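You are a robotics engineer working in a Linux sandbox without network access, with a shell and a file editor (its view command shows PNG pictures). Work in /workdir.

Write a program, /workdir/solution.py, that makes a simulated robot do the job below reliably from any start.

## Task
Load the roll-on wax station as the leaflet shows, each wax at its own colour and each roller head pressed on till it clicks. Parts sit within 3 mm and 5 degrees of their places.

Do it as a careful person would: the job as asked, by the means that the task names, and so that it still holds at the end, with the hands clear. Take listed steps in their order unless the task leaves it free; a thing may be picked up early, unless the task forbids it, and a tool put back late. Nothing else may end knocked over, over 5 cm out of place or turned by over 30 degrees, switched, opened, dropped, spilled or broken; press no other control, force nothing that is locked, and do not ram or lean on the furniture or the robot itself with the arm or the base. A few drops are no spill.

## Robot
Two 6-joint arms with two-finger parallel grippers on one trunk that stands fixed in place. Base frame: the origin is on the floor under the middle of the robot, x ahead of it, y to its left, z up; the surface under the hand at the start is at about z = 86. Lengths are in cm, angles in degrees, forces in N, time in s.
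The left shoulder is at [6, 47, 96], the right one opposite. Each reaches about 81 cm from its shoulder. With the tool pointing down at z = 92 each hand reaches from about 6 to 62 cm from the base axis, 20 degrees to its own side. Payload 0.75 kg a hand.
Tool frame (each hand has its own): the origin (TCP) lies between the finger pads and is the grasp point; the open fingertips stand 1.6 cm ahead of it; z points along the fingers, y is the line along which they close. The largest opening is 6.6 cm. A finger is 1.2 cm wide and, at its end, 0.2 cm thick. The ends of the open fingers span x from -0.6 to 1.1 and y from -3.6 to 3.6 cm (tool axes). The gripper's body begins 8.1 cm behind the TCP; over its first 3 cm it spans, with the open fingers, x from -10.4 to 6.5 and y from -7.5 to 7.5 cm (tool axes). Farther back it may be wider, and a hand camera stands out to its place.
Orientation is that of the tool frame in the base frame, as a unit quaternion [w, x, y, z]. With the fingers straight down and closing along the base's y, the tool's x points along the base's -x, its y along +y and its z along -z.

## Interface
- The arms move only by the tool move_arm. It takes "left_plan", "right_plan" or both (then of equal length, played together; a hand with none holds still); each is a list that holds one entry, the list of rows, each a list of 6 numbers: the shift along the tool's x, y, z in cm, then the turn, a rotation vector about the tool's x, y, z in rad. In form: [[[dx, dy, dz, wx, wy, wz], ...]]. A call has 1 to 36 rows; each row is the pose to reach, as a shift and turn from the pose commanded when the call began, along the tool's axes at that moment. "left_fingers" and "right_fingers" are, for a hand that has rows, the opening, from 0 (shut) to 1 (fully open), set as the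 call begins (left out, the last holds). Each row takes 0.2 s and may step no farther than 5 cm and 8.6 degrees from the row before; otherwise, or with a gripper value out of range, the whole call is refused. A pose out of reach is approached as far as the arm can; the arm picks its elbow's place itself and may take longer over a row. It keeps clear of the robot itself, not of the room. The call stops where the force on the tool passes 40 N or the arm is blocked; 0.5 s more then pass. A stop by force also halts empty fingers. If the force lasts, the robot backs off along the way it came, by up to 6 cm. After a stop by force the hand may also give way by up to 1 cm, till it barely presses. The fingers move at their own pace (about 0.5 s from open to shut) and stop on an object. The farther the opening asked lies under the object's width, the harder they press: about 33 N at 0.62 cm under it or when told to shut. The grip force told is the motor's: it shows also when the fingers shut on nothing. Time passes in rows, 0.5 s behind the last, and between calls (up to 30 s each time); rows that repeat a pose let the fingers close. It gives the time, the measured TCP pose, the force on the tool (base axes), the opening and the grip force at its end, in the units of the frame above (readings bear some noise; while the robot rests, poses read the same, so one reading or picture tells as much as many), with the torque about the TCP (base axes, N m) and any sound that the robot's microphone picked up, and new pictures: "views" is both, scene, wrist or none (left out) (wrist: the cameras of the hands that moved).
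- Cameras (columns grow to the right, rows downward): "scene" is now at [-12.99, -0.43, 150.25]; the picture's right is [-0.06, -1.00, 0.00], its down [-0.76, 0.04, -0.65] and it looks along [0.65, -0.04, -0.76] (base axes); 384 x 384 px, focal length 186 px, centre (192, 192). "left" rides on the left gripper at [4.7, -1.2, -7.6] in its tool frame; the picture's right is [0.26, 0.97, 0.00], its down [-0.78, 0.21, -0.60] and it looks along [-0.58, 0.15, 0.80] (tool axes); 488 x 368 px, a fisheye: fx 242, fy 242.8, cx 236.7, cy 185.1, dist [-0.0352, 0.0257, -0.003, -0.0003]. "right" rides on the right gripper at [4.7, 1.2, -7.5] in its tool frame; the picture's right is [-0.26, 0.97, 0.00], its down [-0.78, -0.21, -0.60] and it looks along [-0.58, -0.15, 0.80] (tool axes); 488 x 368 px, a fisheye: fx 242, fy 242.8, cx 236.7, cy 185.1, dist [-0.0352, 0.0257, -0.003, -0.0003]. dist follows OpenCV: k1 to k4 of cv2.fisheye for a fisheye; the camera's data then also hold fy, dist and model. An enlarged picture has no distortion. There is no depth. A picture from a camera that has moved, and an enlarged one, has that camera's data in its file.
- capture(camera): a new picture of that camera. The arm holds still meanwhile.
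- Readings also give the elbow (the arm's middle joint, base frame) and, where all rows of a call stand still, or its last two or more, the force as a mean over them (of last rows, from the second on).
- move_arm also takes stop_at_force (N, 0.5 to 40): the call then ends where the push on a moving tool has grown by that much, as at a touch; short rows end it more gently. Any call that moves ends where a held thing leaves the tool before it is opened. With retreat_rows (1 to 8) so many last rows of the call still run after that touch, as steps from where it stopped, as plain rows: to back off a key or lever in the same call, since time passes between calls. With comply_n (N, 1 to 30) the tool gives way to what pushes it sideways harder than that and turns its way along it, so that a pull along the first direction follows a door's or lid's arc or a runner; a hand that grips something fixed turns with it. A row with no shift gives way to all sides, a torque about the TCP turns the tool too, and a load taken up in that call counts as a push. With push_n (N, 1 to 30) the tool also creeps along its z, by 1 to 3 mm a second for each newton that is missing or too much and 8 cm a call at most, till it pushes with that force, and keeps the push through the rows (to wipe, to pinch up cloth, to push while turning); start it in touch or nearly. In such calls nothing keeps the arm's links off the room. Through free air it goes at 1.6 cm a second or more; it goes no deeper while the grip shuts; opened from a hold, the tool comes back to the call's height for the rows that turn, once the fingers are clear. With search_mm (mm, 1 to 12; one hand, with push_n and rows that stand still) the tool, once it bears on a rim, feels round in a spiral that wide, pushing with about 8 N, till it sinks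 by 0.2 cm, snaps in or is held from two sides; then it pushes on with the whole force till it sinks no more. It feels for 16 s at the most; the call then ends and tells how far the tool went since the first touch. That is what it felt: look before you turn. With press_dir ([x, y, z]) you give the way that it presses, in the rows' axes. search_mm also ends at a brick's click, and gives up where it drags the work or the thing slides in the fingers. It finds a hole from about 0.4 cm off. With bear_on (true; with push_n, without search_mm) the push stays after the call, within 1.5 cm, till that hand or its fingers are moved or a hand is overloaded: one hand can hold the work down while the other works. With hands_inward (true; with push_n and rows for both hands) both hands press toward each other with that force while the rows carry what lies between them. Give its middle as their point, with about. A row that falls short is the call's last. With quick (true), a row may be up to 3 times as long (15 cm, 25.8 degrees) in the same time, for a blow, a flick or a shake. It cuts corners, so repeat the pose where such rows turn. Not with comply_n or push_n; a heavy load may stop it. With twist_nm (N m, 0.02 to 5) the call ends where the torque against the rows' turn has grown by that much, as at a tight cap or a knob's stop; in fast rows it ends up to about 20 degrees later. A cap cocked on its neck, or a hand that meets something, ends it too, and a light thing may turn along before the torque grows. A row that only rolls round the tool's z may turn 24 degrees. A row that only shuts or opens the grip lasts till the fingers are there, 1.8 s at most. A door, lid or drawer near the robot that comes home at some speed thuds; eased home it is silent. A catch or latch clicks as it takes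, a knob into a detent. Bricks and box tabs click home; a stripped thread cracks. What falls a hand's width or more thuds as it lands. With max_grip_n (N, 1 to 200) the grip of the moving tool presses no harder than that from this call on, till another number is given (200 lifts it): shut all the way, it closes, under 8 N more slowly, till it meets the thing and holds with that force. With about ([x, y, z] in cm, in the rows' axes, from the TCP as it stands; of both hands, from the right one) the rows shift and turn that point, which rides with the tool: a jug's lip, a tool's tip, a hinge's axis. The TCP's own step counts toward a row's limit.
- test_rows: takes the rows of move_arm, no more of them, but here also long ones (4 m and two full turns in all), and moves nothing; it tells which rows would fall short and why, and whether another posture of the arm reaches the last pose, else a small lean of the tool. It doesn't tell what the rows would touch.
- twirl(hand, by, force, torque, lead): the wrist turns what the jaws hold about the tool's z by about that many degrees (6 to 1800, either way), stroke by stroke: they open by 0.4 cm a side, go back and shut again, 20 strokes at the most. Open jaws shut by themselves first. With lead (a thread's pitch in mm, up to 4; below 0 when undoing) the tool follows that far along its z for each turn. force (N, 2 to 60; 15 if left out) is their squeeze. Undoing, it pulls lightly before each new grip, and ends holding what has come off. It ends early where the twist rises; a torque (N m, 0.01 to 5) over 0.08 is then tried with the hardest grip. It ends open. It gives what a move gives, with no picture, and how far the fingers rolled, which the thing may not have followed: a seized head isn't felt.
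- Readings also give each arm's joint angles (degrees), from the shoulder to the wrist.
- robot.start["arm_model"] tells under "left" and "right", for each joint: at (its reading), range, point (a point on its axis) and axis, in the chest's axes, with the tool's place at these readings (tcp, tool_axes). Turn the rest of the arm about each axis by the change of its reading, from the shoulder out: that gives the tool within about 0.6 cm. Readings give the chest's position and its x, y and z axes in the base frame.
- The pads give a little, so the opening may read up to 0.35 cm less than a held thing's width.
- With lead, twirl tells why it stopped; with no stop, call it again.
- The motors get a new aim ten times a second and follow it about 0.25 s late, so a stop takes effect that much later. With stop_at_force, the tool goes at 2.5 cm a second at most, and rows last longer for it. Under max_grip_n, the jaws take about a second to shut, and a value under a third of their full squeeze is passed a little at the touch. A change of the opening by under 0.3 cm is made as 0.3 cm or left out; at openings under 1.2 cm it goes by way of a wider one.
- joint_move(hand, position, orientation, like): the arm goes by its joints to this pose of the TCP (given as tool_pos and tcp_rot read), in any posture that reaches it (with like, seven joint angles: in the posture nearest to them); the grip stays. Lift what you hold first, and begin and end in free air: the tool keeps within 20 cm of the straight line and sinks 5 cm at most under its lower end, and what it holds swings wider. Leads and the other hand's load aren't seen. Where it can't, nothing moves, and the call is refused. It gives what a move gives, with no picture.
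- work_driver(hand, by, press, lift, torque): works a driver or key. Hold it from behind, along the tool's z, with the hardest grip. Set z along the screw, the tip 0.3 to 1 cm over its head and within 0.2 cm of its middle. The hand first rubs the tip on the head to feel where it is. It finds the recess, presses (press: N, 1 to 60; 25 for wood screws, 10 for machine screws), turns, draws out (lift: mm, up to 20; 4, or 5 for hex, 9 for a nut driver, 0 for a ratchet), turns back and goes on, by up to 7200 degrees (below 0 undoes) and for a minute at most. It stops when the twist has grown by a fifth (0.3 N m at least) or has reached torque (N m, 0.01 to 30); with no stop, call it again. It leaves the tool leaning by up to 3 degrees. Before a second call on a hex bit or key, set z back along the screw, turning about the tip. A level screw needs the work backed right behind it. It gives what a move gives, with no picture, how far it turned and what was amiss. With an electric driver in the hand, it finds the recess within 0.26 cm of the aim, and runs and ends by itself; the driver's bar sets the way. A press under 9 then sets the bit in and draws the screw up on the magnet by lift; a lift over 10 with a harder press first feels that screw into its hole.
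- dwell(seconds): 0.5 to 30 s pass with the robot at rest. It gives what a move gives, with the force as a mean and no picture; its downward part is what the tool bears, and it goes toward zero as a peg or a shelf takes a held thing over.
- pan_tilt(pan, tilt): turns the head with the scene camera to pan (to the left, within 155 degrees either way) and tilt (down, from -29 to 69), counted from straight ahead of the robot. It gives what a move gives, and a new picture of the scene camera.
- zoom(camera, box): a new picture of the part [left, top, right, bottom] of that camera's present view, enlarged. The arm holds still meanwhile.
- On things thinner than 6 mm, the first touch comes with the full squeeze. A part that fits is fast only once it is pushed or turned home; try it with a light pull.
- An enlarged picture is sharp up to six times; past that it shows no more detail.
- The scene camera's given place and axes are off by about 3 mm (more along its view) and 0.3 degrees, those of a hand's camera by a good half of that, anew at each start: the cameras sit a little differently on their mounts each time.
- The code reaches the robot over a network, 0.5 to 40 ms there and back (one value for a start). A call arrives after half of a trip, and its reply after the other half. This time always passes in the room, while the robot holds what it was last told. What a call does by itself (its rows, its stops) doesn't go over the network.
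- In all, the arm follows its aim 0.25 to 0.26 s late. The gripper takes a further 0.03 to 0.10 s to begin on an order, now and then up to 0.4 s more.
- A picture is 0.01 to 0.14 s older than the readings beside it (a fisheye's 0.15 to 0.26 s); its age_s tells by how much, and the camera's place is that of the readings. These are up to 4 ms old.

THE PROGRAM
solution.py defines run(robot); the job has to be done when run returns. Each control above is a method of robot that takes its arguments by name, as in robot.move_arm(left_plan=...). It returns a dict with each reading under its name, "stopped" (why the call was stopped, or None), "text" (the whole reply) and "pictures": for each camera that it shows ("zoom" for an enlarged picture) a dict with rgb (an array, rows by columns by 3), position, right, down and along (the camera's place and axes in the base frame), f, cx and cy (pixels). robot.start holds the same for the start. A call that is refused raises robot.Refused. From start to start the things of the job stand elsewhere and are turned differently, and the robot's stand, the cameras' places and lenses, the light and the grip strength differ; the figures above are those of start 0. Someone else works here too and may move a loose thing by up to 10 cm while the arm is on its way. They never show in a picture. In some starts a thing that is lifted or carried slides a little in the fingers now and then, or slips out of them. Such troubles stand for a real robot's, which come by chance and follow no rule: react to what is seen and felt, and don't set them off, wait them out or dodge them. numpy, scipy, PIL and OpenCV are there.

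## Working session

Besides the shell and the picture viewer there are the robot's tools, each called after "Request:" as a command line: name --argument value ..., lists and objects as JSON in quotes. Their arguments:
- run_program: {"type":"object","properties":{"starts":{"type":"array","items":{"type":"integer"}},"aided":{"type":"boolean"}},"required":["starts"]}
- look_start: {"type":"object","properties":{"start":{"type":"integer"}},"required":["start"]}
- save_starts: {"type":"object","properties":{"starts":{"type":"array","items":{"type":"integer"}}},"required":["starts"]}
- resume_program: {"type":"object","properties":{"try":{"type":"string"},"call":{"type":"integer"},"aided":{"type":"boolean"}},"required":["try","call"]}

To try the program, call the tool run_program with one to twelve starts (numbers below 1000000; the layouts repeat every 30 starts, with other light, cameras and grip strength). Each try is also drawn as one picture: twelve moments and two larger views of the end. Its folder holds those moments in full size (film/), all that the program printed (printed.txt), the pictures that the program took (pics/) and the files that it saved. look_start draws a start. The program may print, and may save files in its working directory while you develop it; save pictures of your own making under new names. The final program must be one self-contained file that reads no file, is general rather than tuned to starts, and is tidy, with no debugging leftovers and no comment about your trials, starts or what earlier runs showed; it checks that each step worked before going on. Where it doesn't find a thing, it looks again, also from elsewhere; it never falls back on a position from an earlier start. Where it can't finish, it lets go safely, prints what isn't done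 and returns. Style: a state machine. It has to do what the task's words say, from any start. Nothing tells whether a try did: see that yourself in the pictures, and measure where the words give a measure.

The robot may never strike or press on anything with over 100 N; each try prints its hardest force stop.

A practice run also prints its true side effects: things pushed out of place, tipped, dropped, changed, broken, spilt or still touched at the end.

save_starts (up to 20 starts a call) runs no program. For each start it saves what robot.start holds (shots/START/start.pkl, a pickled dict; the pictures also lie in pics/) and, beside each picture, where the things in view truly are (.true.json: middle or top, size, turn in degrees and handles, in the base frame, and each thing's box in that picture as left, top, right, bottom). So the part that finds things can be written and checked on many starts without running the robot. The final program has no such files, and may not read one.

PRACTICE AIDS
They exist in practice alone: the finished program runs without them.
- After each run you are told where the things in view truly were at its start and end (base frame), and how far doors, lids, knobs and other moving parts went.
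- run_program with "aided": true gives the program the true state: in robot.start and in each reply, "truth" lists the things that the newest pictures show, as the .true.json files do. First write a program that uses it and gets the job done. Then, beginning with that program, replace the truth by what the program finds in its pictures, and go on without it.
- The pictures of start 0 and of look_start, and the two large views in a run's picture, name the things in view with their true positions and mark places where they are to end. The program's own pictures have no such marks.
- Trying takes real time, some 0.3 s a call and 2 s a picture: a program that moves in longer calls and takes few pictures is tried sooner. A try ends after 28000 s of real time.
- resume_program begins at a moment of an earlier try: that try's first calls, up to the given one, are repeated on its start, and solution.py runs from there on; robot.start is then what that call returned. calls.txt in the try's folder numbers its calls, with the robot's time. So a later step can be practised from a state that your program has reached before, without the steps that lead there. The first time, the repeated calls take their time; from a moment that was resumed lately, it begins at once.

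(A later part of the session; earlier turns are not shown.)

View /workdir/runs/019_start75/film.png

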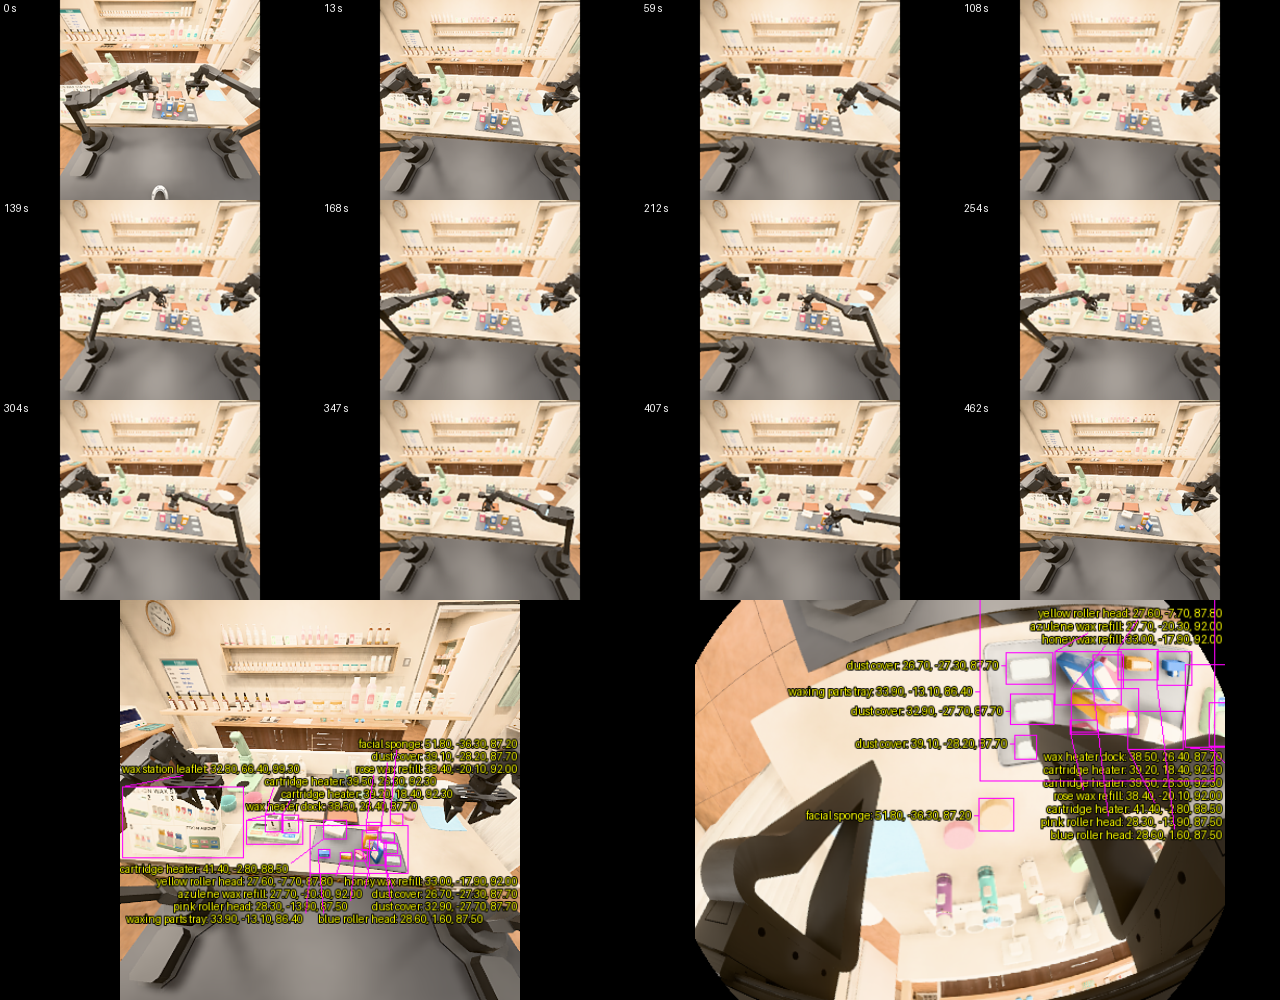

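```bash
cd /workdir; ls; ls dev; wc -l dev/[a-h]_*.py; cat mkd.sh mk.sh tv.sh
```

```text
__pycache__
dev
layouts.py
mk.sh
mkd.sh
mo.py
pics
runs
shots
solution.py
start0
stats.py
tools.py
tv.sh
v
P.pkl
a_geom.py
b_parts.py
base0.py
c_vision.py
d_kin.py
dbg.py
dbg2.py
drop.py
e_arm.py
ed.py
exp_common.py
f_plan.py
g_scene.py
grip0.py
h_job.py
old
p1.py
p2.py
rp.py
t1.py
t10.py
t11.py
t12.py
t13.py
t14.py
t2.py
t3.pkl
t3.py
t4.pkl
t4.py
t5.py
t6.py
t7.py
t8.py
t9.py
u1.py
u2.py
u3.py
u4.py
w1.py
w2.py
w3.py
w4.py
w5.py
w6.py
w7.py
w8.py
w9.py
x1.py
x2.py
x3.py
x4.py
  187 dev/a_geom.py
   77 dev/b_parts.py
  261 dev/c_vision.py
   63 dev/d_kin.py
  203 dev/e_arm.py
  266 dev/f_plan.py
  413 dev/g_scene.py
  305 dev/h_job.py
 1775 total
#!/bin/sh
cd /workdir; ./mk.sh a_geom.py b_parts.py c_vision.py d_kin.py e_arm.py f_plan.py g_scene.py h_job.py dbg.py dbg2.py "$@"
#!/bin/sh
# usage: mk.sh files...   (concatenates dev pieces into solution.py)
cd /workdir/dev; cat "$@" | grep -v '^from tools import' > ../solution.py; python3 -m py_compile ../solution.py
#!/bin/sh
# usage: tv.sh RUN from to   (compact trace)
grep -v -E "^[0-9]+ (PICK|ENTER|LOWER|RELEASE|SET_DOWN)$" runs/$1/trace.txt | sed -E 's/ BELIED.*//; s/mis \[[^]]*\] all [0-9/+]* //; s/ real [0-9]+//; s/  +/ /g' | grep -v "check#.*True $" | cut -c1-${4:-220} | sed -n "$2,$3p"
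```

```bash
cd /workdir/dev; cat a_geom.py b_parts.py d_kin.py e_arm.py
```

```text
from collections import namedtuple
from contextlib import suppress
from enum import Enum, auto
from itertools import product

import cv2
import numpy as np
from scipy.spatial import ConvexHull
from scipy.spatial.transform import Rotation

# ---------------------------------------------------------------- geometry (cm, degrees)

UP = np.array([0.0, 0.0, 1.0])


def rot(axis, degrees):
    return Rotation.from_euler(axis, degrees, degrees=True).as_matrix()


def pose(R=np.eye(3), p=(0, 0, 0)):
    T = np.eye(4)
    T[:3, :3], T[:3, 3] = R, p
    return T


def shift(x=0.0, y=0.0, z=0.0):
    return pose(p=(x, y, z))


def tool_down(position, heading, tilt):
    """A tool pose with the fingers down, tilted toward the heading."""
    return pose(rot("z", heading) @ rot("y", 180 - tilt), position)


def inv(T):
    return pose(T[:3, :3].T, -T[:3, :3].T @ T[:3, 3])


def apply(T, points):
    return np.asarray(points) @ T[:3, :3].T + T[:3, 3]


def to_vector(T):
    """Shift (cm) and turn (rad) of a pose."""
    return np.r_[T[:3, 3], Rotation.from_matrix(T[:3, :3]).as_rotvec()]


def from_vector(v):
    return pose(Rotation.from_rotvec(v[3:]).as_matrix(), v[:3])


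def gap(A, B):
    """Distance (cm) and angle (degrees) between two poses."""
    v = to_vector(inv(A) @ B)
    return np.linalg.norm(v[:3]), np.degrees(np.linalg.norm(v[3:]))


def unit(v):
    return v / np.maximum(np.linalg.norm(v, axis=-1, keepdims=True), 1e-9)


def spread(x, y, z, rx, ry, rz):
    """Standard deviations of a pose, given in cm and degrees."""
    return np.r_[x, y, z, np.radians([rx, ry, rz])]


def ramp(value, low, high):
    return np.clip((value - low) / (high - low), 0.0, 1.0)


class Hull:
    """A convex solid. To an eye outside, it hides what lies behind it, as if it were larger by margin."""

    def __init__(self, corners, margin=-0.03):
        self.corners, self.margin = np.array(corners, float), margin
        self.planes = np.unique(ConvexHull(self.corners).equations.round(5), axis=0)
        self.centre = (self.corners.min(0) + self.corners.max(0)) / 2
        self.radius = np.linalg.norm(self.corners - self.centre, axis=1).max()

    def distance(self, points):
        """Distance to the farthest face plane; below zero inside."""
        return (points @ self.planes[:, :3].T + self.planes[:, 3]).max(-1)

    def hides(self, eye, points):
        hidden = np.zeros(len(points), bool)
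        rays = points - eye
        near = np.linalg.norm(np.cross(unit(rays), self.centre - eye), axis=1) < self.radius + 0.5
        if near.any():
            start = self.planes[:, :3] @ eye + self.planes[:, 3] - self.margin
            slope = rays[near] @ self.planes[:, :3].T
            slope[np.abs(slope) < 1e-9] = 1e-9
            cut = -start / slope
            enter = np.where(slope < 0, cut, 0.0).max(1)
            leave = np.where(slope > 0, cut, 1.0).min(1)
            hidden[near] = (enter < leave) & (start.max() > 0)
        return hidden

    def edges(self, eye, _):
        """Points, tangents and outward directions along its outline, which is darker than the rest."""
        rays = unit(self.corners - eye)
        ahead = unit(self.centre - eye)
        across = unit(np.cross(ahead, [0.0, 1.0, 0.0]))
        flat = rays @ np.c_[across, np.cross(ahead, across)] / (rays @ ahead)[:, None]
        loop = self.corners[ConvexHull(flat).vertices]
        groups = []
        for a, b in zip(loop, np.roll(loop, 1, 0)):
            points = np.linspace(a, b, int(np.linalg.norm(b - a) / 0.08) + 2)[1:-1]
            points = points[points[:, 2] > -1.5]
            groups.append((points, np.tile(unit(b - a), (len(points), 1)), unit(points - self.centre), "dark"))
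        return groups


def box(xs, ys, zs):
    return [(x, y, z) for x in xs for y in ys for z in zs]


def outline(a, b, r, step):
    """Points and outward normals along a rounded rectangle of half sizes a, b."""
    points, normals = [], []
    arcs = max(2, int(round(1.57 * r / step)))
    for k, (sx, sy) in enumerate([(1, 1), (-1, 1), (-1, -1), (1, -1)]):
        corner = np.array([sx * (a - r), sy * (b - r)])
        for turn in (k + (np.arange(arcs) + 0.5) / arcs) * np.pi / 2:
            normal = np.array([np.cos(turn), np.sin(turn)])
            points.append(corner + r * normal)
            normals.append(normal)
        normal = np.array([np.cos((k + 1) * np.pi / 2), np.sin((k + 1) * np.pi / 2)])
        length = 2 * ((a, b)[k % 2] - r)
        count = int(round(length / step))
        for along in (np.arange(count) + 0.5) / max(count, 1) * length:
            points.append(corner + r * normal + along * np.array([-normal[1], normal[0]]))
            normals.append(normal)
    return np.array(points), np.array(normals)


class Prism:
    """A rounded box along its own z. Its edges are named by the cue that falls off across them.

    rim: the cue of its outline; top: the cue round its top face, where that is seen.
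    A prism without height is a print or the mouth of a hole, and has only its top edge.
    A clear face shows only while it is level and catches the light.
    """

    def __init__(self, size, r, zs, rim=None, top=None, at=np.eye(4), step=0.3, opaque=True):
        self.half, self.r, self.zs = np.array(size) / 2, r, zs
        self.rim, self.top, self.at, self.step, self.opaque = rim, top, at, step, opaque
        self.ring, self.normals = outline(*self.half, r, step)
        self.hull = None
        if zs[1] > zs[0]:
            turns = np.radians([0, 22.5, 45, 67.5, 90])
            quarter = self.half - r + r * np.c_[np.cos(turns), np.sin(turns)]
            self.hull = Hull(apply(at, [(sx * x, sy * y, z) for x, y in quarter
                                        for sx in (1, -1) for sy in (1, -1) for z in zs]))

    def hides(self, eye, points):
        return self.hull.hides(eye, points) if self.hull and self.opaque else np.zeros(len(points), bool)

    def edges(self, eye, up):
        """Points, tangents, outward directions and cues of the edges that face the eye."""
        eye = apply(inv(self.at), eye)
        top = None if self.top == "clear" and abs(up @ self.at[:3, 2]) < 0.7 else self.top
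        side = np.c_[self.normals, np.zeros(len(self.ring))]
        side_seen = ((eye[:2] - self.ring) * self.normals).sum(1) > 0
        tangent = np.cross(UP, side)
        groups = []
        for z, sign in ((self.zs[1], 1), (self.zs[0], -1)):
            points = np.c_[self.ring, np.full(len(self.ring), z)]
            cap_seen = (eye[2] - z) * sign > 0
            if sign > 0 and top and (cap_seen or not self.opaque):
                groups.append((points, tangent, side, top))
            elif self.rim:
                on = side_seen != cap_seen
                groups.append((points[on], tangent[on], side[on] + sign * UP, self.rim))
        if self.rim:
            count = max(2, int((self.zs[1] - self.zs[0]) / self.step))
            heights = self.zs[0] + (np.arange(count) + 0.5) / count * (self.zs[1] - self.zs[0])
            for signs in np.array([(1, 1), (-1, 1), (-1, -1), (1, -1)]):
                corner = signs * (self.half - self.r)
                toward = eye[:2] - corner
                opening = np.arccos(min(1.0, self.r / np.linalg.norm(toward)))
                for turn in np.arctan2(toward[1], toward[0]) + np.array([opening, -opening]):
                    normal = np.array([np.cos(turn), np.sin(turn)])
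                    if (normal * signs >= 0).all():
                        points = np.c_[np.tile(corner + self.r * normal, (count, 1)), heights]
                        groups.append((points, np.tile(UP, (count, 1)), np.tile([*normal, 0], (count, 1)), self.rim))
        R = self.at[:3, :3]
        return [(apply(self.at, p), t @ R.T, o @ R.T, cue) for p, t, o, cue in groups if len(p)]


# ---------------------------------------------------------------- shapes
# A part's frame: origin in the middle of its underside, x along its width, z up.

COLOURS = ("honey", "rose", "azulene")
ROLLER_WIDTH = {"honey": 4.0, "rose": 2.4, "azulene": 1.2}
BAY_PITCH, BAY_Y = 8.0, 1.0
TABLE, TRAY_FLOOR = 86.0, 86.4
SIZES = {"dock": (25.5, 10.7, 3.4), "tray": (41.0, 20.5, 0.9), "heater": (6.5, 3.7, 9.8),
         "refill": (5.0, 2.2, 11.2), "head": (5.0, 2.2, 2.8), "cover": (5.6, 2.8, 2.6)}


def dock_shape(_):
    shape = [Prism((25.5, 10.7), 1.6, (0, 3.4), rim="any", step=0.5)]
    for k, colour in enumerate(COLOURS):
        x = (k - 1) * BAY_PITCH
        shape.append(Prism((6.66, 3.88), 0.9, (3.4, 3.4), top="hole", at=shift(x, BAY_Y)))
        shape.append(Prism((5.8, 2.0), 0.02, (3.4, 3.4), top=colour + " label", at=shift(x, -3.1)))
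    return shape


def tray_shape(_):
    return [Prism((41.0, 20.5), 1.5, (0, 0.8), rim="dark", step=0.8, opaque=False)]


def prints(size, corner, depth, height, cue, step=0.4):
    """The same print on the front and the back of a part."""
    return [Prism(size, corner, (depth / 2, depth / 2), top=cue, at=pose(rot("x", angle), (0, 0, height)), step=step)
            for angle in (90, -90)]


def heater_shape(_):
    return [Prism((6.5, 3.7), 0.83, (0, 9.8), rim="any", top="white"),
            Prism((5.1, 2.3), 0.45, (9.8, 9.8), top="hole"), *prints((0.96, 3.23), 0.12, 3.71, 6.93, "hole")]


def refill_shape(colour):
    return [Prism((4.97, 2.18), 0.5, (0, 10.35), rim=colour),
            Prism((4.2, 1.5), 0.32, (10.35, 11.18), rim="white"), *prints((3.0, 5.5), 0.02, 2.19, 4.72, "white")]


def head_shape(colour):
    width = ROLLER_WIDTH[colour]
    across = rot("y", 90)
    ears = [Prism((1.8, 1.6), 0.2, (x - 0.15, x + 0.15), rim=colour, at=pose(across, (0, 0, 1.9)), step=0.2)
            for x in (-width / 2 - 0.21, width / 2 + 0.21)]
    roller = Prism((1.18, 1.18), 0.589, (-width / 2, width / 2), rim="white", at=pose(across, (0, 0, 2.12)), step=0.2)
    return [Prism((4.98, 2.17), 0.5, (0, 1.57), rim=colour, step=0.2), roller] + ears


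def cover_shape(_):
    return [Prism((5.62, 2.82), 0.67, (0, 2.55), rim="faint", top="clear", step=0.2, opaque=False),
            *prints((4.9, 2.55), 0.02, 2.82, 1.275, "clear", 0.2)]


SHAPES = {"dock": dock_shape, "tray": tray_shape, "heater": heater_shape,
          "refill": refill_shape, "head": head_shape, "cover": cover_shape}
LINK_CORNERS = (box((-4, 4), (-4.5, 4.5), [-4]) + box((-10, 5), (-5, 5), (25, 35)),     # upper arm, with its bend
                box((-4.5, 4.5), (-4.5, 4.5), (-4, 33)))                                # forearm
PAD = np.array([0.4, 0.0, 1.1])       # where the fingers touch, in the tool's frame


def finger_corners(side, opening, whole=True):
    """A finger in the tool's frame, from sections (z, span in x, span in y beyond the opening)."""
    sections = [(1.52, (-0.1, 0.87), (-0.03, 0.15)), (-3.7, (-1.89, 1.92), (0.45, 2.4))]
    if whole:
        sections += [(-5.2, (-2.7, 2.9), (0.5, 2.6)), (-7.6, (-2.0, 2.0), (0.5, 2.6))]
    return [(x, side * (opening / 2 + y), z) for z, xs, ys in sections for x in xs for y in ys]


def housing_corners(camera_y):
    """The gripper's rail, its two camera housings and its motor, in the tool's frame."""
    return [box((-2.0, 2.2), (-7.5, 7.5), (-9.9, -7.4)),
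            box((2.0, 6.5), (camera_y - 1.0, camera_y + 1.0), (-9.2, -6.9)),
            [(x, y, z) for x, z in ((-10.4, -9.6), (-3.5, -12.5), (-11.8, -12.6), (-4.0, -14.6)) for y in (-2.6, 2.6)],
            box((-4.0, 3.0), (-3.5, 3.5), (-23.0, -9.0))]


# ---------------------------------------------------------------- the arm's linkage
# Joint angles: swivel, upper arm from upright, elbow, forearm roll, wrist pitch, tool roll.

UPPER_ARM, FOREARM, WRIST_TO_TCP, UPPER_ARM_BEND = 30.59, 30.0, 19.98, 11.31
LONGEST_SPAN = 58.3
JOINT_LOW = np.array([-110, -70, 20, -110, 18, -168.0])
JOINT_HIGH = np.array([110, 65, 165, 110, 121, 168.0])


def turn(axis, degrees):
    """Turns about y or z, for any array of angles."""
    c, s = np.cos(np.radians(degrees)), np.sin(np.radians(degrees))
    i, j = (2, 0) if axis == "y" else (0, 1)
    R = np.tile(np.eye(3), np.shape(c) + (1, 1))
    R[..., i, i], R[..., i, j], R[..., j, i], R[..., j, j] = c, -s, s, c
    return R


def linkage(shoulder, q):
    """The tool's pose for joint angles (..., 6), and the axis and a point of each joint."""
    q = np.moveaxis(q, -1, 0)
    swivel = turn("z", q[0])
    elbow = shoulder + UPPER_ARM * (swivel @ turn("y", q[1] + UPPER_ARM_BEND))[..., 2]
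    forearm = swivel @ turn("y", q[1] + q[2]) @ turn("z", q[3])
    wrist = elbow + FOREARM * forearm[..., 2]
    T = np.tile(np.eye(4), q.shape[1:] + (1, 1))
    T[..., :3, :3] = forearm @ turn("y", q[4]) @ turn("z", q[5])
    T[..., :3, 3] = wrist + WRIST_TO_TCP * T[..., :3, 2]
    axes = [swivel[..., 2], swivel[..., 1], swivel[..., 1], forearm[..., 2], forearm[..., 1], T[..., :3, 2]]
    return T, axes, [shoulder, shoulder, elbow, wrist, wrist, wrist]


def wrist_offset(shoulder, T):
    return T[..., :3, 3] - WRIST_TO_TCP * T[..., :3, 2] - shoulder


def joints_for(shoulder, T):
    """Joint angles for tool poses (..., 4, 4), with the elbow up and the wrist bent down."""
    def angle(cosine):
        return np.degrees(np.arccos(np.clip(cosine, -1, 1)))

    def bearing(y, x):
        return np.degrees(np.arctan2(y, x))
    reach = wrist_offset(shoulder, T)
    span = np.linalg.norm(reach, axis=-1)
    rise = angle((span ** 2 + UPPER_ARM ** 2 - FOREARM ** 2) / (2 * UPPER_ARM * span))
    q0 = bearing(reach[..., 1], reach[..., 0])
    q1 = angle(reach[..., 2] / span) - rise - UPPER_ARM_BEND
    q2 = angle((span ** 2 - UPPER_ARM ** 2 - FOREARM ** 2) / (2 * UPPER_ARM * FOREARM)) + UPPER_ARM_BEND
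    W = np.swapaxes(turn("z", q0) @ turn("y", q1 + q2), -1, -2) @ T[..., :3, :3]
    return np.stack([q0, q1, q2, bearing(W[..., 1, 2], W[..., 0, 2]), angle(W[..., 2, 2]),
                     bearing(W[..., 2, 1], -W[..., 2, 0])], -1)


def strain(shoulder, T):
    """How awkward tool poses are for the arm; infinite out of its reach."""
    q = joints_for(shoulder, T)
    span = np.linalg.norm(wrist_offset(shoulder, T), axis=-1)
    slack = np.minimum(q - JOINT_LOW, JOINT_HIGH - q).min(-1)
    cost = 2 * ramp(span, 50, LONGEST_SPAN) ** 2 + 2 * ramp(-slack, -20, 0) ** 2 + 0.3 * (q[..., 5] / 150) ** 2
    return np.where((span < LONGEST_SPAN) & (slack > 0), cost, np.inf)


# ---------------------------------------------------------------- the arm

FULL_OPENING = 6.6
FRICTION = np.array([0.12, 0.6, 0.45, 0.2, 0.22, 0.12])     # how far each joint trails its aim
SAG = np.array([0.0, -0.3, -0.15, 0.0, 0.0, 0.0])           # its aim less its reading, apart from that


class Trouble(Exception):
    """A step didn't work out; the table has to be looked over again."""


def camera_pose(picture):
    u, _, v = np.linalg.svd(np.c_[picture["right"], picture["down"], picture["along"]])
    return pose(u @ v, picture["position"])


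def eased(steps):
    """Shares of a way that starts and ends gently and takes about that many full steps."""
    count = int(np.ceil(1.4 * steps + 0.5))
    return (1 - np.cos(np.pi * np.arange(1, count + 1) / count)) / 2


def line(A, B, step=2.5):
    """Poses along the straight way from A to B."""
    distance, angle = gap(A, B)
    return np.array([A @ from_vector(share * to_vector(inv(A) @ B)) for share in eased(max(distance / step, angle / 5))])


def swung(shoulder, A, B, shares=None):
    """Poses on the way from A to B with all joints turning evenly; without shares, one for each row."""
    qa, qb = joints_for(shoulder, np.array([A, B]))
    if shares is None:
        close = swung(shoulder, A, B, np.linspace(0, 1, 21))
        shares = eased(20 * max(max(distance / 2.5, angle / 5.5) for distance, angle in map(gap, close[:-1], close[1:])))
    return linkage(shoulder, qa + shares[:, None] * (qb - qa))[0]


def lifted(shoulder, T, cloud, heights):
    """A tool pose raised by each of the heights. To stay in reach, it leans about the lowest point of the cloud."""
    pivot = np.r_[T[:2, 3], apply(T, cloud[0])[:, 2].min()]
    axis = unit(np.cross(UP, shoulder - pivot))
    leans = np.array([from_vector(np.r_[0, 0, 0, axis * angle]) for angle in np.radians(np.arange(0, 40, 0.5))])
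    poses = np.array([shift(z=height) for height in heights])[:, None] @ shift(*pivot) @ leans @ shift(*-pivot) @ T
    too_far = np.linalg.norm(wrist_offset(shoulder, poses), axis=-1) > LONGEST_SPAN + 0.5
    too_bent = joints_for(shoulder, poses)[..., 4] > JOINT_HIGH[4] + 3
    return poses[np.arange(len(poses)), (too_far | too_bent).argmin(1)]


class Arm:
    """One arm. Its moves are given in true poses; it makes up for friction and for what the joints misread."""

    def __init__(self, robot, side):
        start = robot.start
        self.robot, self.side = robot, side
        self.shoulder = np.array(start["arm_model"][side]["point"][1]) + start["chest position"]
        self.sightings, self.friction, self.load = [], FRICTION.copy(), None
        self.tool = Frame(np.eye(4), name=side)
        self.fingers = [Frame(np.eye(4), parent=self.tool) for _ in range(2)]
        self.links = [Frame(np.eye(4), [Hull(corners)]) for corners in LINK_CORNERS]
        self.hold = Frame(shift(*PAD), parent=self.tool)      # what is held rides on this, and may slide with it
        self.lens = start["pictures"][side]
        self.camera = Frame(inv(self.pose_in(start)) @ camera_pose(self.lens), parent=self.tool)
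        self.tool.shape = [Hull(corners, 0.5) for corners in housing_corners(self.camera.T[1, 3])]
        self.note(start)
        self.aim = self.q + SAG

    def pose_in(self, reply):
        w, x, y, z = reply[self.side + "_tcp_rot"]
        return pose(Rotation.from_quat([x, y, z, w]).as_matrix(), reply[self.side + "_tool_pos"])

    def note(self, reply):
        self.reply = reply
        if self.load and any(sound in str(reply.get("heard")) for sound in ("snap", "click")):
            self.load.clicked = self.load.kind == "head"
        self.q = joints_for(self.shoulder, self.pose_in(reply))
        self.opening = reply[self.side + "_grip_width"]
        self.force = np.array(reply[self.side + "_contact_force"])
        self.tool.T, axes, joints = linkage(self.shoulder, self.q + self.misreading(self.q))
        for link, near, far in zip(self.links, joints[1:], joints[2:]):
            link.T = pose(np.c_[np.cross(axes[1], unit(far - near)), axes[1], unit(far - near)], near)
        for finger, side in zip(self.fingers, (1, -1)):
            finger.shape = [Hull(finger_corners(side, self.opening), 0.12)]

    def misreading(self, q):
        """True less read joint angles near the posture q, from where the cameras found the tool."""
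        if not self.sightings:
            return np.zeros(6)
        postures, errors = (np.array(column) for column in zip(*self.sightings[-60:]))

        def smooth(at):
            weights = 1 / (20.0 ** 2 + ((postures - at)[:, :5] ** 2).sum(1)) ** 2
            return weights @ errors / weights.sum()
        nearness = np.exp(-((postures[-1] - q)[:5] ** 2).sum() ** 2 / 25.0 ** 4)
        return smooth(q) + nearness * (errors[-1] - smooth(postures[-1]))

    def sighted(self, tally):
        """Takes the tool's frame, just fitted to pictures, as its true pose, unless the fit is poor."""
        error = joints_for(self.shoulder, self.tool.T) - self.q
        if sum(tally.values())[:, 0].sum() > 100 and np.abs(error).max() < 15:
            self.sightings.append((self.q, error))
        else:
            self.note(self.reply)

    def in_steps(self, last, aim):
        """Aims that lead from the last one to this one in steps that a row can make."""
        distance, angle = gap(*linkage(self.shoulder, np.array([last, aim]))[0])
        return np.linspace(last, aim, int(max(distance / 4.5, angle / 8)) + 2)[1:]

    def send(self, aims, opening=None):
        """Plays aims for the joints as rows."""
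        options = {} if opening is None else {self.side + "_fingers": min(1.0, opening / FULL_OPENING)}
        aims = [aim for last, target in zip([self.aim, *aims], aims) for aim in self.in_steps(last, target)]
        for k in range(0, len(aims), 36):
            back = inv(linkage(self.shoulder, self.aim)[0])
            rows = [to_vector(back @ T).tolist() for T in linkage(self.shoulder, np.array(aims[k:k + 36]))[0]]
            self.note(self.robot.move_arm(**{self.side + "_plan": [rows]}, **options))
            self.aim = aims[k:k + 36][-1].copy()
            if self.reply["stopped"]:
                self.aim = self.q + SAG
                raise Trouble(f"the {self.side} arm stopped: {self.reply['stopped']}")

    def follow(self, poses, opening=None, rest=0, free=True):
        """Moves the tool along poses. In free air, what it misses by tells where the aim really is."""
        aims, ways, last = [], np.zeros(6), self.q
        for true in joints_for(self.shoulder, np.array(poses)):
            q = true - self.misreading(true - self.misreading(true))
            moving = np.abs(q - last) > 0.05
            ways, last = np.where(moving, np.sign(q - last), ways), np.where(moving, q, last)
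            aims.append(q + SAG + ways * self.friction)
        self.send(aims + aims[-1:] * rest, opening)
        if free:
            miss = (self.q - q) * np.abs(ways)
            self.aim += 0.7 * miss
            self.friction = np.clip(self.friction - 0.08 * ways * miss, 0.4 * FRICTION, 1.8 * FRICTION)

    def go(self, T, step=2.5, **options):
        self.follow(line(self.tool.T, T, step), **options)

    def steer(self, T, step=0.2):
        """Aims a step below where the tool is, on the vertical through T. In contact, that builds up the push."""
        T = shift(z=self.tool.T[2, 3] - step - T[2, 3]) @ T
        miss = joints_for(self.shoulder, T) - joints_for(self.shoulder, self.tool.T)
        self.send([self.aim + miss * min(1.0, 1.5 / np.abs(miss).max())])

    def touch_down(self, T, depth):
        """Goes down to T and on, by up to depth, till the load bears on something. Returns whether it does."""
        self.go(shift(z=0.3) @ T, 0.8, free=False)
        unloaded = min(self.force[2], 6.0)
        for _ in range(int(depth / 0.2) + 6):
            if self.force[2] > unloaded + 4.5:
                return True
            if self.tool.T[2, 3] > T[2, 3] - depth:
                self.steer(T)
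        return False

    def tool_for(self, T):
        """The tool's pose that brings its load to T."""
        return T @ inv(self.load.world) @ self.tool.T

    def set_fingers(self, opening, rows=3):
        self.send([self.aim] * rows, opening)

    def take(self, part):
        """Counts a part as held; the closing fingers have centred and squared it."""
        relative = inv(self.tool.T) @ part.world
        across = relative[:3, np.abs(relative[1, :3]).argmax()]
        square = Rotation.align_vectors([[0, np.sign(across[1]), 0]], [across])[0].as_matrix()
        self.hold.T = shift(*PAD)
        part.parent, part.T, self.load = self.hold, pose(square) @ shift(*-PAD) @ relative, part
        part.T[1, 3] = 0.0

    def plumb_hold(self):
        """Turns the frame that the load rides on so that its z points down, which is the way that the load slides."""
        world, down = self.load.world, -self.tool.T[2, :3]
        self.hold.T = pose(rot("y", np.degrees(np.arctan2(down[0], down[2]))), PAD)
        self.load.T = inv(self.hold.world) @ world

    @property
    def lowest(self):
        return apply(self.tool.T, self.cloud()[0])[:, 2].min()

    def cloud(self, opening=0.0):
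        """Points on the hand and its load, with the margins that they keep."""
        cloud = hand_cloud(self, max(self.opening, opening))
        return with_load(cloud, self.load, inv(self.tool.T) @ self.load.world) if self.load else cloud

    def travel(self, room, target, opening=None):
        """Goes toward the target, and stops above it where the room gets narrow."""
        poses = room.route(self, self.cloud(opening or 0.0), self.tool.T, target)
        if poses is None:
            raise Trouble(f"no free way for the {self.side} arm")
        self.follow(poses, opening, rest=1)

    def descend(self, target, step=1.2, **options):
        """Lines up above the target, then comes down to it."""
        height = max(0.0, self.tool.T[2, 3] - target[2, 3])
        way = lifted(self.shoulder, target, self.cloud(), height * np.r_[1, 1 - eased(height / step)])
        self.follow([*line(self.tool.T, way[0], 1.0), *way[1:]], **options)

    def rise(self, height):
        self.follow(lifted(self.shoulder, self.tool.T, self.cloud(), height * eased(height / 1.5)), rest=1)
```

```bash
cd /workdir/dev; cat f_plan.py
```

```text
# ---------------------------------------------------------------- things, and the room between them

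CLUTTER = ((1.5, 3.2), (6.0, 6.0), (12.0, 25.0))        # how far behind the work other things begin, and how tall
HALF_TURN = pose(rot("z", 180))
STANCES = {"upright": np.eye(3), "flat": rot("x", 90), "on edge": rot("y", 90), "upside down": rot("x", 180)}


class Thing(Frame):
    """The dock, the tray or a part. A part that is seated rides on what carries it."""

    def __init__(self, kind, colour=""):
        super().__init__(np.eye(4), SHAPES[kind](colour), name=f"{colour} {kind}".strip())
        self.kind, self.colour, self.size = kind, colour, np.array(SIZES[kind])
        self.bulk = np.array(box(*[(-s / 2, s / 2) for s in self.size[:2]], (0, self.size[2])))
        self.located = self.clicked = False
        self.false_alarms = 0       # how often it has seemed out of place in vain
        self.last_seen = None       # where its middle was when it went missing
        self.home = None            # of a seated part: its proper pose on what carries it

    @property
    def corners(self):
        return apply(self.world, self.bulk)

    @property
    def middle(self):
        return self.corners.mean(0)

    @property
    def upright(self):
        return self.world[2, 2] > 0.9

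    @property
    def raised(self):
        return self.corners[:, 2].min() > TRAY_FLOOR + 0.5

    @property
    def strictness(self):
        return 0.65 ** self.false_alarms

    def resting(self, R):
        """Its pose when turned by R, with its middle over the origin and its lowest point at height 0."""
        corners = self.bulk @ R.T
        return pose(R, -np.r_[corners[:, :2].mean(0), corners[:, 2].min()])

    def settled(self, floor):
        """Its pose with the side that is nearest to level resting on the floor."""
        R = self.world[:3, :3]
        axis = R[:, np.abs(R[2]).argmax()]
        level = Rotation.align_vectors([UP], [axis * np.sign(axis[2])])[0].as_matrix()
        return shift(*self.middle[:2], floor) @ self.resting(level @ R)

    def own(self, sigma):
        """A spread that is given along the room's axes, along its own."""
        return (sigma.reshape(2, 3) @ np.abs(self.world[:3, :3])).ravel()


def fill(corners, step):
    """Points over the faces of a cell with eight corners."""
    cell = np.reshape(corners, (2, 2, 2, 3))
    shares = [np.linspace(0, 1, int(np.linalg.norm(np.diff(cell, axis=k), axis=-1).max() / step) + 2) for k in range(3)]
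    grid = np.stack(np.meshgrid(*shares), -1).reshape(-1, 3)
    grid = grid[((grid == 0) | (grid == 1)).any(1)]
    return np.einsum("ni,nj,nk,ijkc->nc", *[np.c_[1 - u, u] for u in grid.T], cell)


def hand_cloud(arm, opening):
    """Points on a hand, and for each the index of the margin that it keeps."""
    fingers = np.concatenate([fill(finger_corners(s, opening)[k:k + 8], step)
                              for s in (1, -1) for k, step in ((0, 0.9), (4, 1.8), (8, 1.8))])
    body = np.concatenate([fill(corners, 2.0) for corners in housing_corners(arm.camera.T[1, 3])])
    return np.r_[fingers, body], np.r_[np.where(fingers[:, 2] > -1.5, 0, 1), np.full(len(body), 2)]


def with_load(cloud, part, place_in_hand):
    points = apply(place_in_hand, fill(part.bulk, 1.0))
    return np.r_[cloud[0], points], np.r_[cloud[1], np.ones(len(points), int)]


class Room:
    """Height maps of all that stands on the table, widened and raised by growing margins. The last is for travel."""

    MARGINS = ((0.2, 0.1), (0.55, 0.25), (1.0, 0.8), (1.9, 1.6), (2.4, 3.0))
    CELL, CORNER, CELLS = 0.125, np.array([-10.0, -80.0]), np.array([760, 1360])

    def __init__(self, dock, tray, parts):
        blocks = [thing.corners for thing in [dock] + parts]
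        front, back = tray.corners[:, 0].min(), max(tray.corners[:, 0].max(), dock.corners[:, 0].max())
        blocks += [box((back + behind, 85), (-80, 90), [TABLE + height]) for behind, height in CLUTTER]
        blocks.append(box((front - 1, 85), (dock.corners[:, 1].max() + 4, 90), [TABLE + 27]))  # the leaflet
        self.maps = np.empty((len(self.MARGINS), *self.CELLS), np.float32)
        for heights, (wider, higher) in zip(self.maps, self.MARGINS):
            heights[:] = TABLE + higher
            self.draw(heights, tray.corners, wider, higher)
            inner = tray.size[:2] / 2 - 0.6 - wider
            self.draw(heights, apply(tray.settled(TRAY_FLOOR), box(*np.outer(inner, (-1, 1)), [0])), 0, higher)
            for corners in sorted(map(np.array, blocks), key=lambda c: c[:, 2].max()):
                self.draw(heights, corners, wider, higher)

    def draw(self, heights, corners, wider, higher):
        loop = cv2.convexHull(np.round((corners[:, :2] - self.CORNER) / self.CELL).astype(np.int32)[:, ::-1].copy())
        top = float(corners[:, 2].max() + higher)
        cv2.fillConvexPoly(heights, loop, top)
        cv2.polylines(heights, [loop], True, top, max(1, round(2 * wider / self.CELL)))

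    def height(self, points, margin):
        cells = np.clip(np.round((points[..., :2] - self.CORNER) / self.CELL).astype(int), 0, self.CELLS - 1)
        return self.maps[margin, cells[..., 0], cells[..., 1]]

    def free(self, arm, cloud, poses, more=0):
        """Whether a cloud and the forearm behind it are clear of everything, at each of the tool poses."""
        points, margins = cloud[0], np.minimum(cloud[1] + more, len(self.MARGINS) - 1)
        elbow, wrist = linkage(arm.shoulder, joints_for(arm.shoulder, poses))[2][2:4]
        forearm = np.linspace(elbow, wrist, 12) - 4.5 * UP
        free = (forearm[..., 2] > self.height(forearm, 3)).all(0)
        for k in range(0, len(poses), 500):
            at = points @ np.swapaxes(poses[k:k + 500, :3, :3], 1, 2) + poses[k:k + 500, None, :3, 3]
            free[k:k + 500] &= (at[..., 2] > self.height(at, margins)).all(1)
        return free

    def route(self, arm, cloud, start, target):
        """Tool poses up, across and down toward the target, no higher than is needed. None if there is no way."""
        heights, wide = np.arange(0, 30, 0.5), len(self.MARGINS)
        legs = [lifted(arm.shoulder, T, cloud, heights) for T in (start, target)]
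        tops = []
        for leg, T in zip(legs, (start, target)):
            upright = np.abs(leg[:, :3, :3] - T[:3, :3]).max((1, 2)) < 0.02
            within_reach = np.linalg.norm(wrist_offset(arm.shoulder, leg), axis=-1) < LONGEST_SPAN + 0.6
            tops.append(np.argmin(np.r_[within_reach & (upright | self.free(arm, cloud, leg)), False]) - 1)
        if min(tops) < 0:
            return None
        lows = [apply(T, cloud[0])[:, 2].min() for T in (start, target)]
        for level in np.arange(min(lows), TABLE + 34, 1.0):
            up, down = (min(top, np.searchsorted(heights, level - low)) for top, low in zip(tops, lows))
            if self.free(arm, cloud, swung(arm.shoulder, legs[0][up], legs[1][down], np.linspace(0, 1, 50)), wide).all():
                break
        else:
            return None
        stop = heights[self.free(arm, cloud, legs[1][:down + 1], wide).argmax()]
        rise, fall = heights[up], heights[down] - stop
        return [*lifted(arm.shoulder, start, cloud, rise * eased(rise / 1.8)),
                *swung(arm.shoulder, legs[0][up], legs[1][down]),
                *lifted(arm.shoulder, target, cloud, stop + fall * (1 - eased(fall / 1.8)))]


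# ---------------------------------------------------------------- choosing grips and moves

GRIP_HEIGHTS = {"heater": (7.9, 8.7), "refill": (9.4, 9.8), "head": (0.95,), "cover": (1.3, 1.8)}
STOP_COST = 4.0                                 # of setting a part down on the way

# take and put are tool poses in the part's frame; they differ where a small part may settle by itself.
Grip = namedtuple("Grip", "take put width opening cost fitting")
Move = namedtuple("Move", "cost arm part grip goal final")


def grips_for(part):
    """All grips on a part. Those across its thin side, with the camera low, are fit for assembling."""
    grips = []
    heights = GRIP_HEIGHTS[part.kind]
    for axis, aside, base in ((1, 1.4, 0.0), (0, 0.35, 9.0 if part.kind == "heater" else 1.0)):
        ways = [(0, heights[0], 1.4, 0), (0, heights[-1], 0.9, 2), (aside, heights[-1], 0.9, 4), (-aside, heights[-1], 0.9, 4)]
        for (offset, height, spare, cost), angle, roll in product(ways, range(-140, 141, 10), (0, 180)):
            settles = part.size[2] < 5 and axis == 0 and abs(angle) % 90 in (40, 50, 60)
            take, put = (pose(turn("z", 90 * (1 - axis)) @ turn("y", 180 - a) @ turn("z", roll),
                              (*np.roll([offset, 0], 1 - axis), height)) @ shift(*-PAD)
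                         for a in (angle, angle - 15 * settles * np.sign(angle)))
            fitting = axis == 1 and offset == 0 and 0.1 < -take[2, 0] < 0.7 and take[2, 2] < 0
            width = part.size[axis]
            grips.append(Grip(take, put, width, min(FULL_OPENING, width + spare), base + cost, fitting))
    return grips


def present_grip(arm):
    tool = inv(arm.load.world) @ arm.tool.T
    return Grip(tool, tool, arm.opening, min(FULL_OPENING, arm.opening + 1.2), 0.0, False)


class Planner:
    """Finds the next move of a part: to its seat, or to a stop on the way where a hand takes it anew."""

    def __init__(self, scene, part):
        self.scene, self.part, self.room = scene, part, scene.room(without=part)
        holders = [arm for arm in scene.arms if arm.load is part]
        self.arms = holders or scene.arms
        self.grips = [present_grip(*holders)] if holders else grips_for(part)
        self.take, self.put, _, self.openings, self.grip_costs, self.fitting = map(np.array, zip(*self.grips))
        self.clouds = {(arm, opening): hand_cloud(arm, opening) for arm in self.arms for opening in set(self.openings)}
        self.start = np.zeros((1, 1)) if holders else self.costs(part.world[None], self.take, True)[0] + self.grip_costs
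        for arm, failed in [] if holders else scene.failed_grips:
            near = [distance < 2 and angle < 25 for distance, angle in (gap(failed, T) for T in part.world @ self.take)]
            self.start[self.arms.index(arm), near] += 3.0

    def costs(self, places, grips, wanted, rise=4.0):
        """The cost of each wanted grip by (place, arm, grip); infinite where it can't be had."""
        costs = np.full((len(places), len(self.arms), len(grips)), np.inf, np.float32)
        slopes = np.einsum("pi,gij->pgj", places[:, 2, :3], grips[:, :3, :3])
        steep = (slopes[..., 2] < -0.6) & (np.abs(slopes[..., 1]) < 0.45)
        for k, arm in enumerate(self.arms):
            p, g = np.nonzero(steep & np.broadcast_to(wanted, costs.shape[1:])[k])
            poses = places[p] @ grips[g]
            cost = np.maximum(strain(arm.shoulder, poses), strain(arm.shoulder, shift(z=rise) @ poses))
            cost += ((np.degrees(np.arcsin(-slopes[p, g, 0])) - 18) / 35) ** 2
            for opening, (more, penalty) in product(set(self.openings), ((0, np.inf), (1, 1.5))):
                on = np.isfinite(cost) & (self.openings[g] == opening)
                cost[on] += np.where(self.room.free(arm, self.clouds[arm, opening], poses[on], more), 0, penalty)
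            costs[p, k, g] = cost
        return costs

    def spots(self):
        """Free places on the tray or the table, in the stances that lead to standing upright, and their costs."""
        part, tray = self.part, self.scene.tray.corners
        front = tray[:, 0].min()
        centres = np.array(list(product(np.arange(front + 2, tray[:, 0].max(), 1.8),
                                        np.arange(tray[:, 1].min() + 4, self.scene.dock.T[1, 3] + 8, 2.5), [0])))
        away = 0.03 * np.linalg.norm(centres[:, :2] - part.middle[:2], axis=1)
        hidden = self.scene.hidden(centres + (TRAY_FLOOR + part.size[2] - 1) * UP, part)
        axis = "y" if abs(part.world[2, 0]) > 0.7 else "x"
        places, costs = [], []
        for angle, yaw in product([0] if part.upright else [0, 90, -90], range(0, 360, 30)):
            rest = part.resting(rot("z", yaw) @ rot(axis, angle))
            footprints = centres[:, None] + apply(rest, fill(part.bulk, 1.0))
            floors = self.room.height(footprints, 1) - Room.MARGINS[1][1]
            level = (floors.max(1) < TRAY_FLOOR + 0.1) & (np.ptp(floors, axis=1) < 0.1) & (footprints[..., 0].min(1) > front)
            cramped = sum(self.room.height(footprints, margin).max(1) > TABLE + 3 for margin in (2, 3))
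            off_tray = (floors[:, 0] < TRAY_FLOOR - 0.1) * (8 if part.kind == "cover" else 2)
            places += [shift(*p) @ rest for p in (centres + floors[:, :1] * UP)[level]]
            costs += list((1.5 * cramped + off_tray + away + 2 * hidden)[level])
        return np.reshape(places, (-1, 4, 4)), np.array(costs)

    def first_move(self, places, costs, final):
        """The cheapest move from where the part is that has a free way, given what each grip costs from a place on."""
        total = costs + self.start
        for index in np.argsort(total, axis=None)[:30]:
            place, k, g = np.unravel_index(index, total.shape)
            if np.isinf(total[place, k, g]):
                break
            arm, grip = self.arms[k], self.grips[g]
            cloud = with_load(self.clouds[arm, grip.opening], self.part, inv(grip.take))
            if self.room.route(arm, cloud, self.part.world @ grip.take, places[place] @ grip.put) is not None:
                return Move(total[place, k, g], arm, self.part, grip, places[place], final)
        return None

    def to_seat(self, seat, rise, stops=3):
        places = np.array([seat, seat @ HALF_TURN])
        costs = self.costs(places, self.put, self.fitting, rise)
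        best = self.first_move(places, costs, True)
        spots = None
        for count in range(1, stops + 1):
            if best and best.cost < (STOP_COST + 3) * count:
                break
            spots, spot_costs = self.spots() if spots is None else (spots, spot_costs)
            onward = costs.min(0, initial=np.inf) + self.grip_costs
            values = (self.costs(spots, self.take, np.isfinite(onward)) + onward).min((1, 2)) + spot_costs + STOP_COST
            places, values = spots[np.isfinite(values)], values[np.isfinite(values)]
            costs = self.costs(places, self.put, np.isfinite(self.start) | (self.grip_costs <= 1)) + values[:, None, None]
            move = self.first_move(places, costs, False)
            best = move if move and (not best or move.cost < best.cost) else best
        return best

    def aside(self, avoid):
        """A move to a place far from the point to avoid."""
        places, costs = self.spots()
        distance = np.linalg.norm(places[:, :2, 3] - avoid[:2], axis=1)
        costs = np.where(distance > 8, costs + 10 * ramp(-distance, -18, -8), np.inf)
        return self.first_move(places, self.costs(places, self.put, np.isfinite(self.start)) + costs[:, None, None], False)
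```

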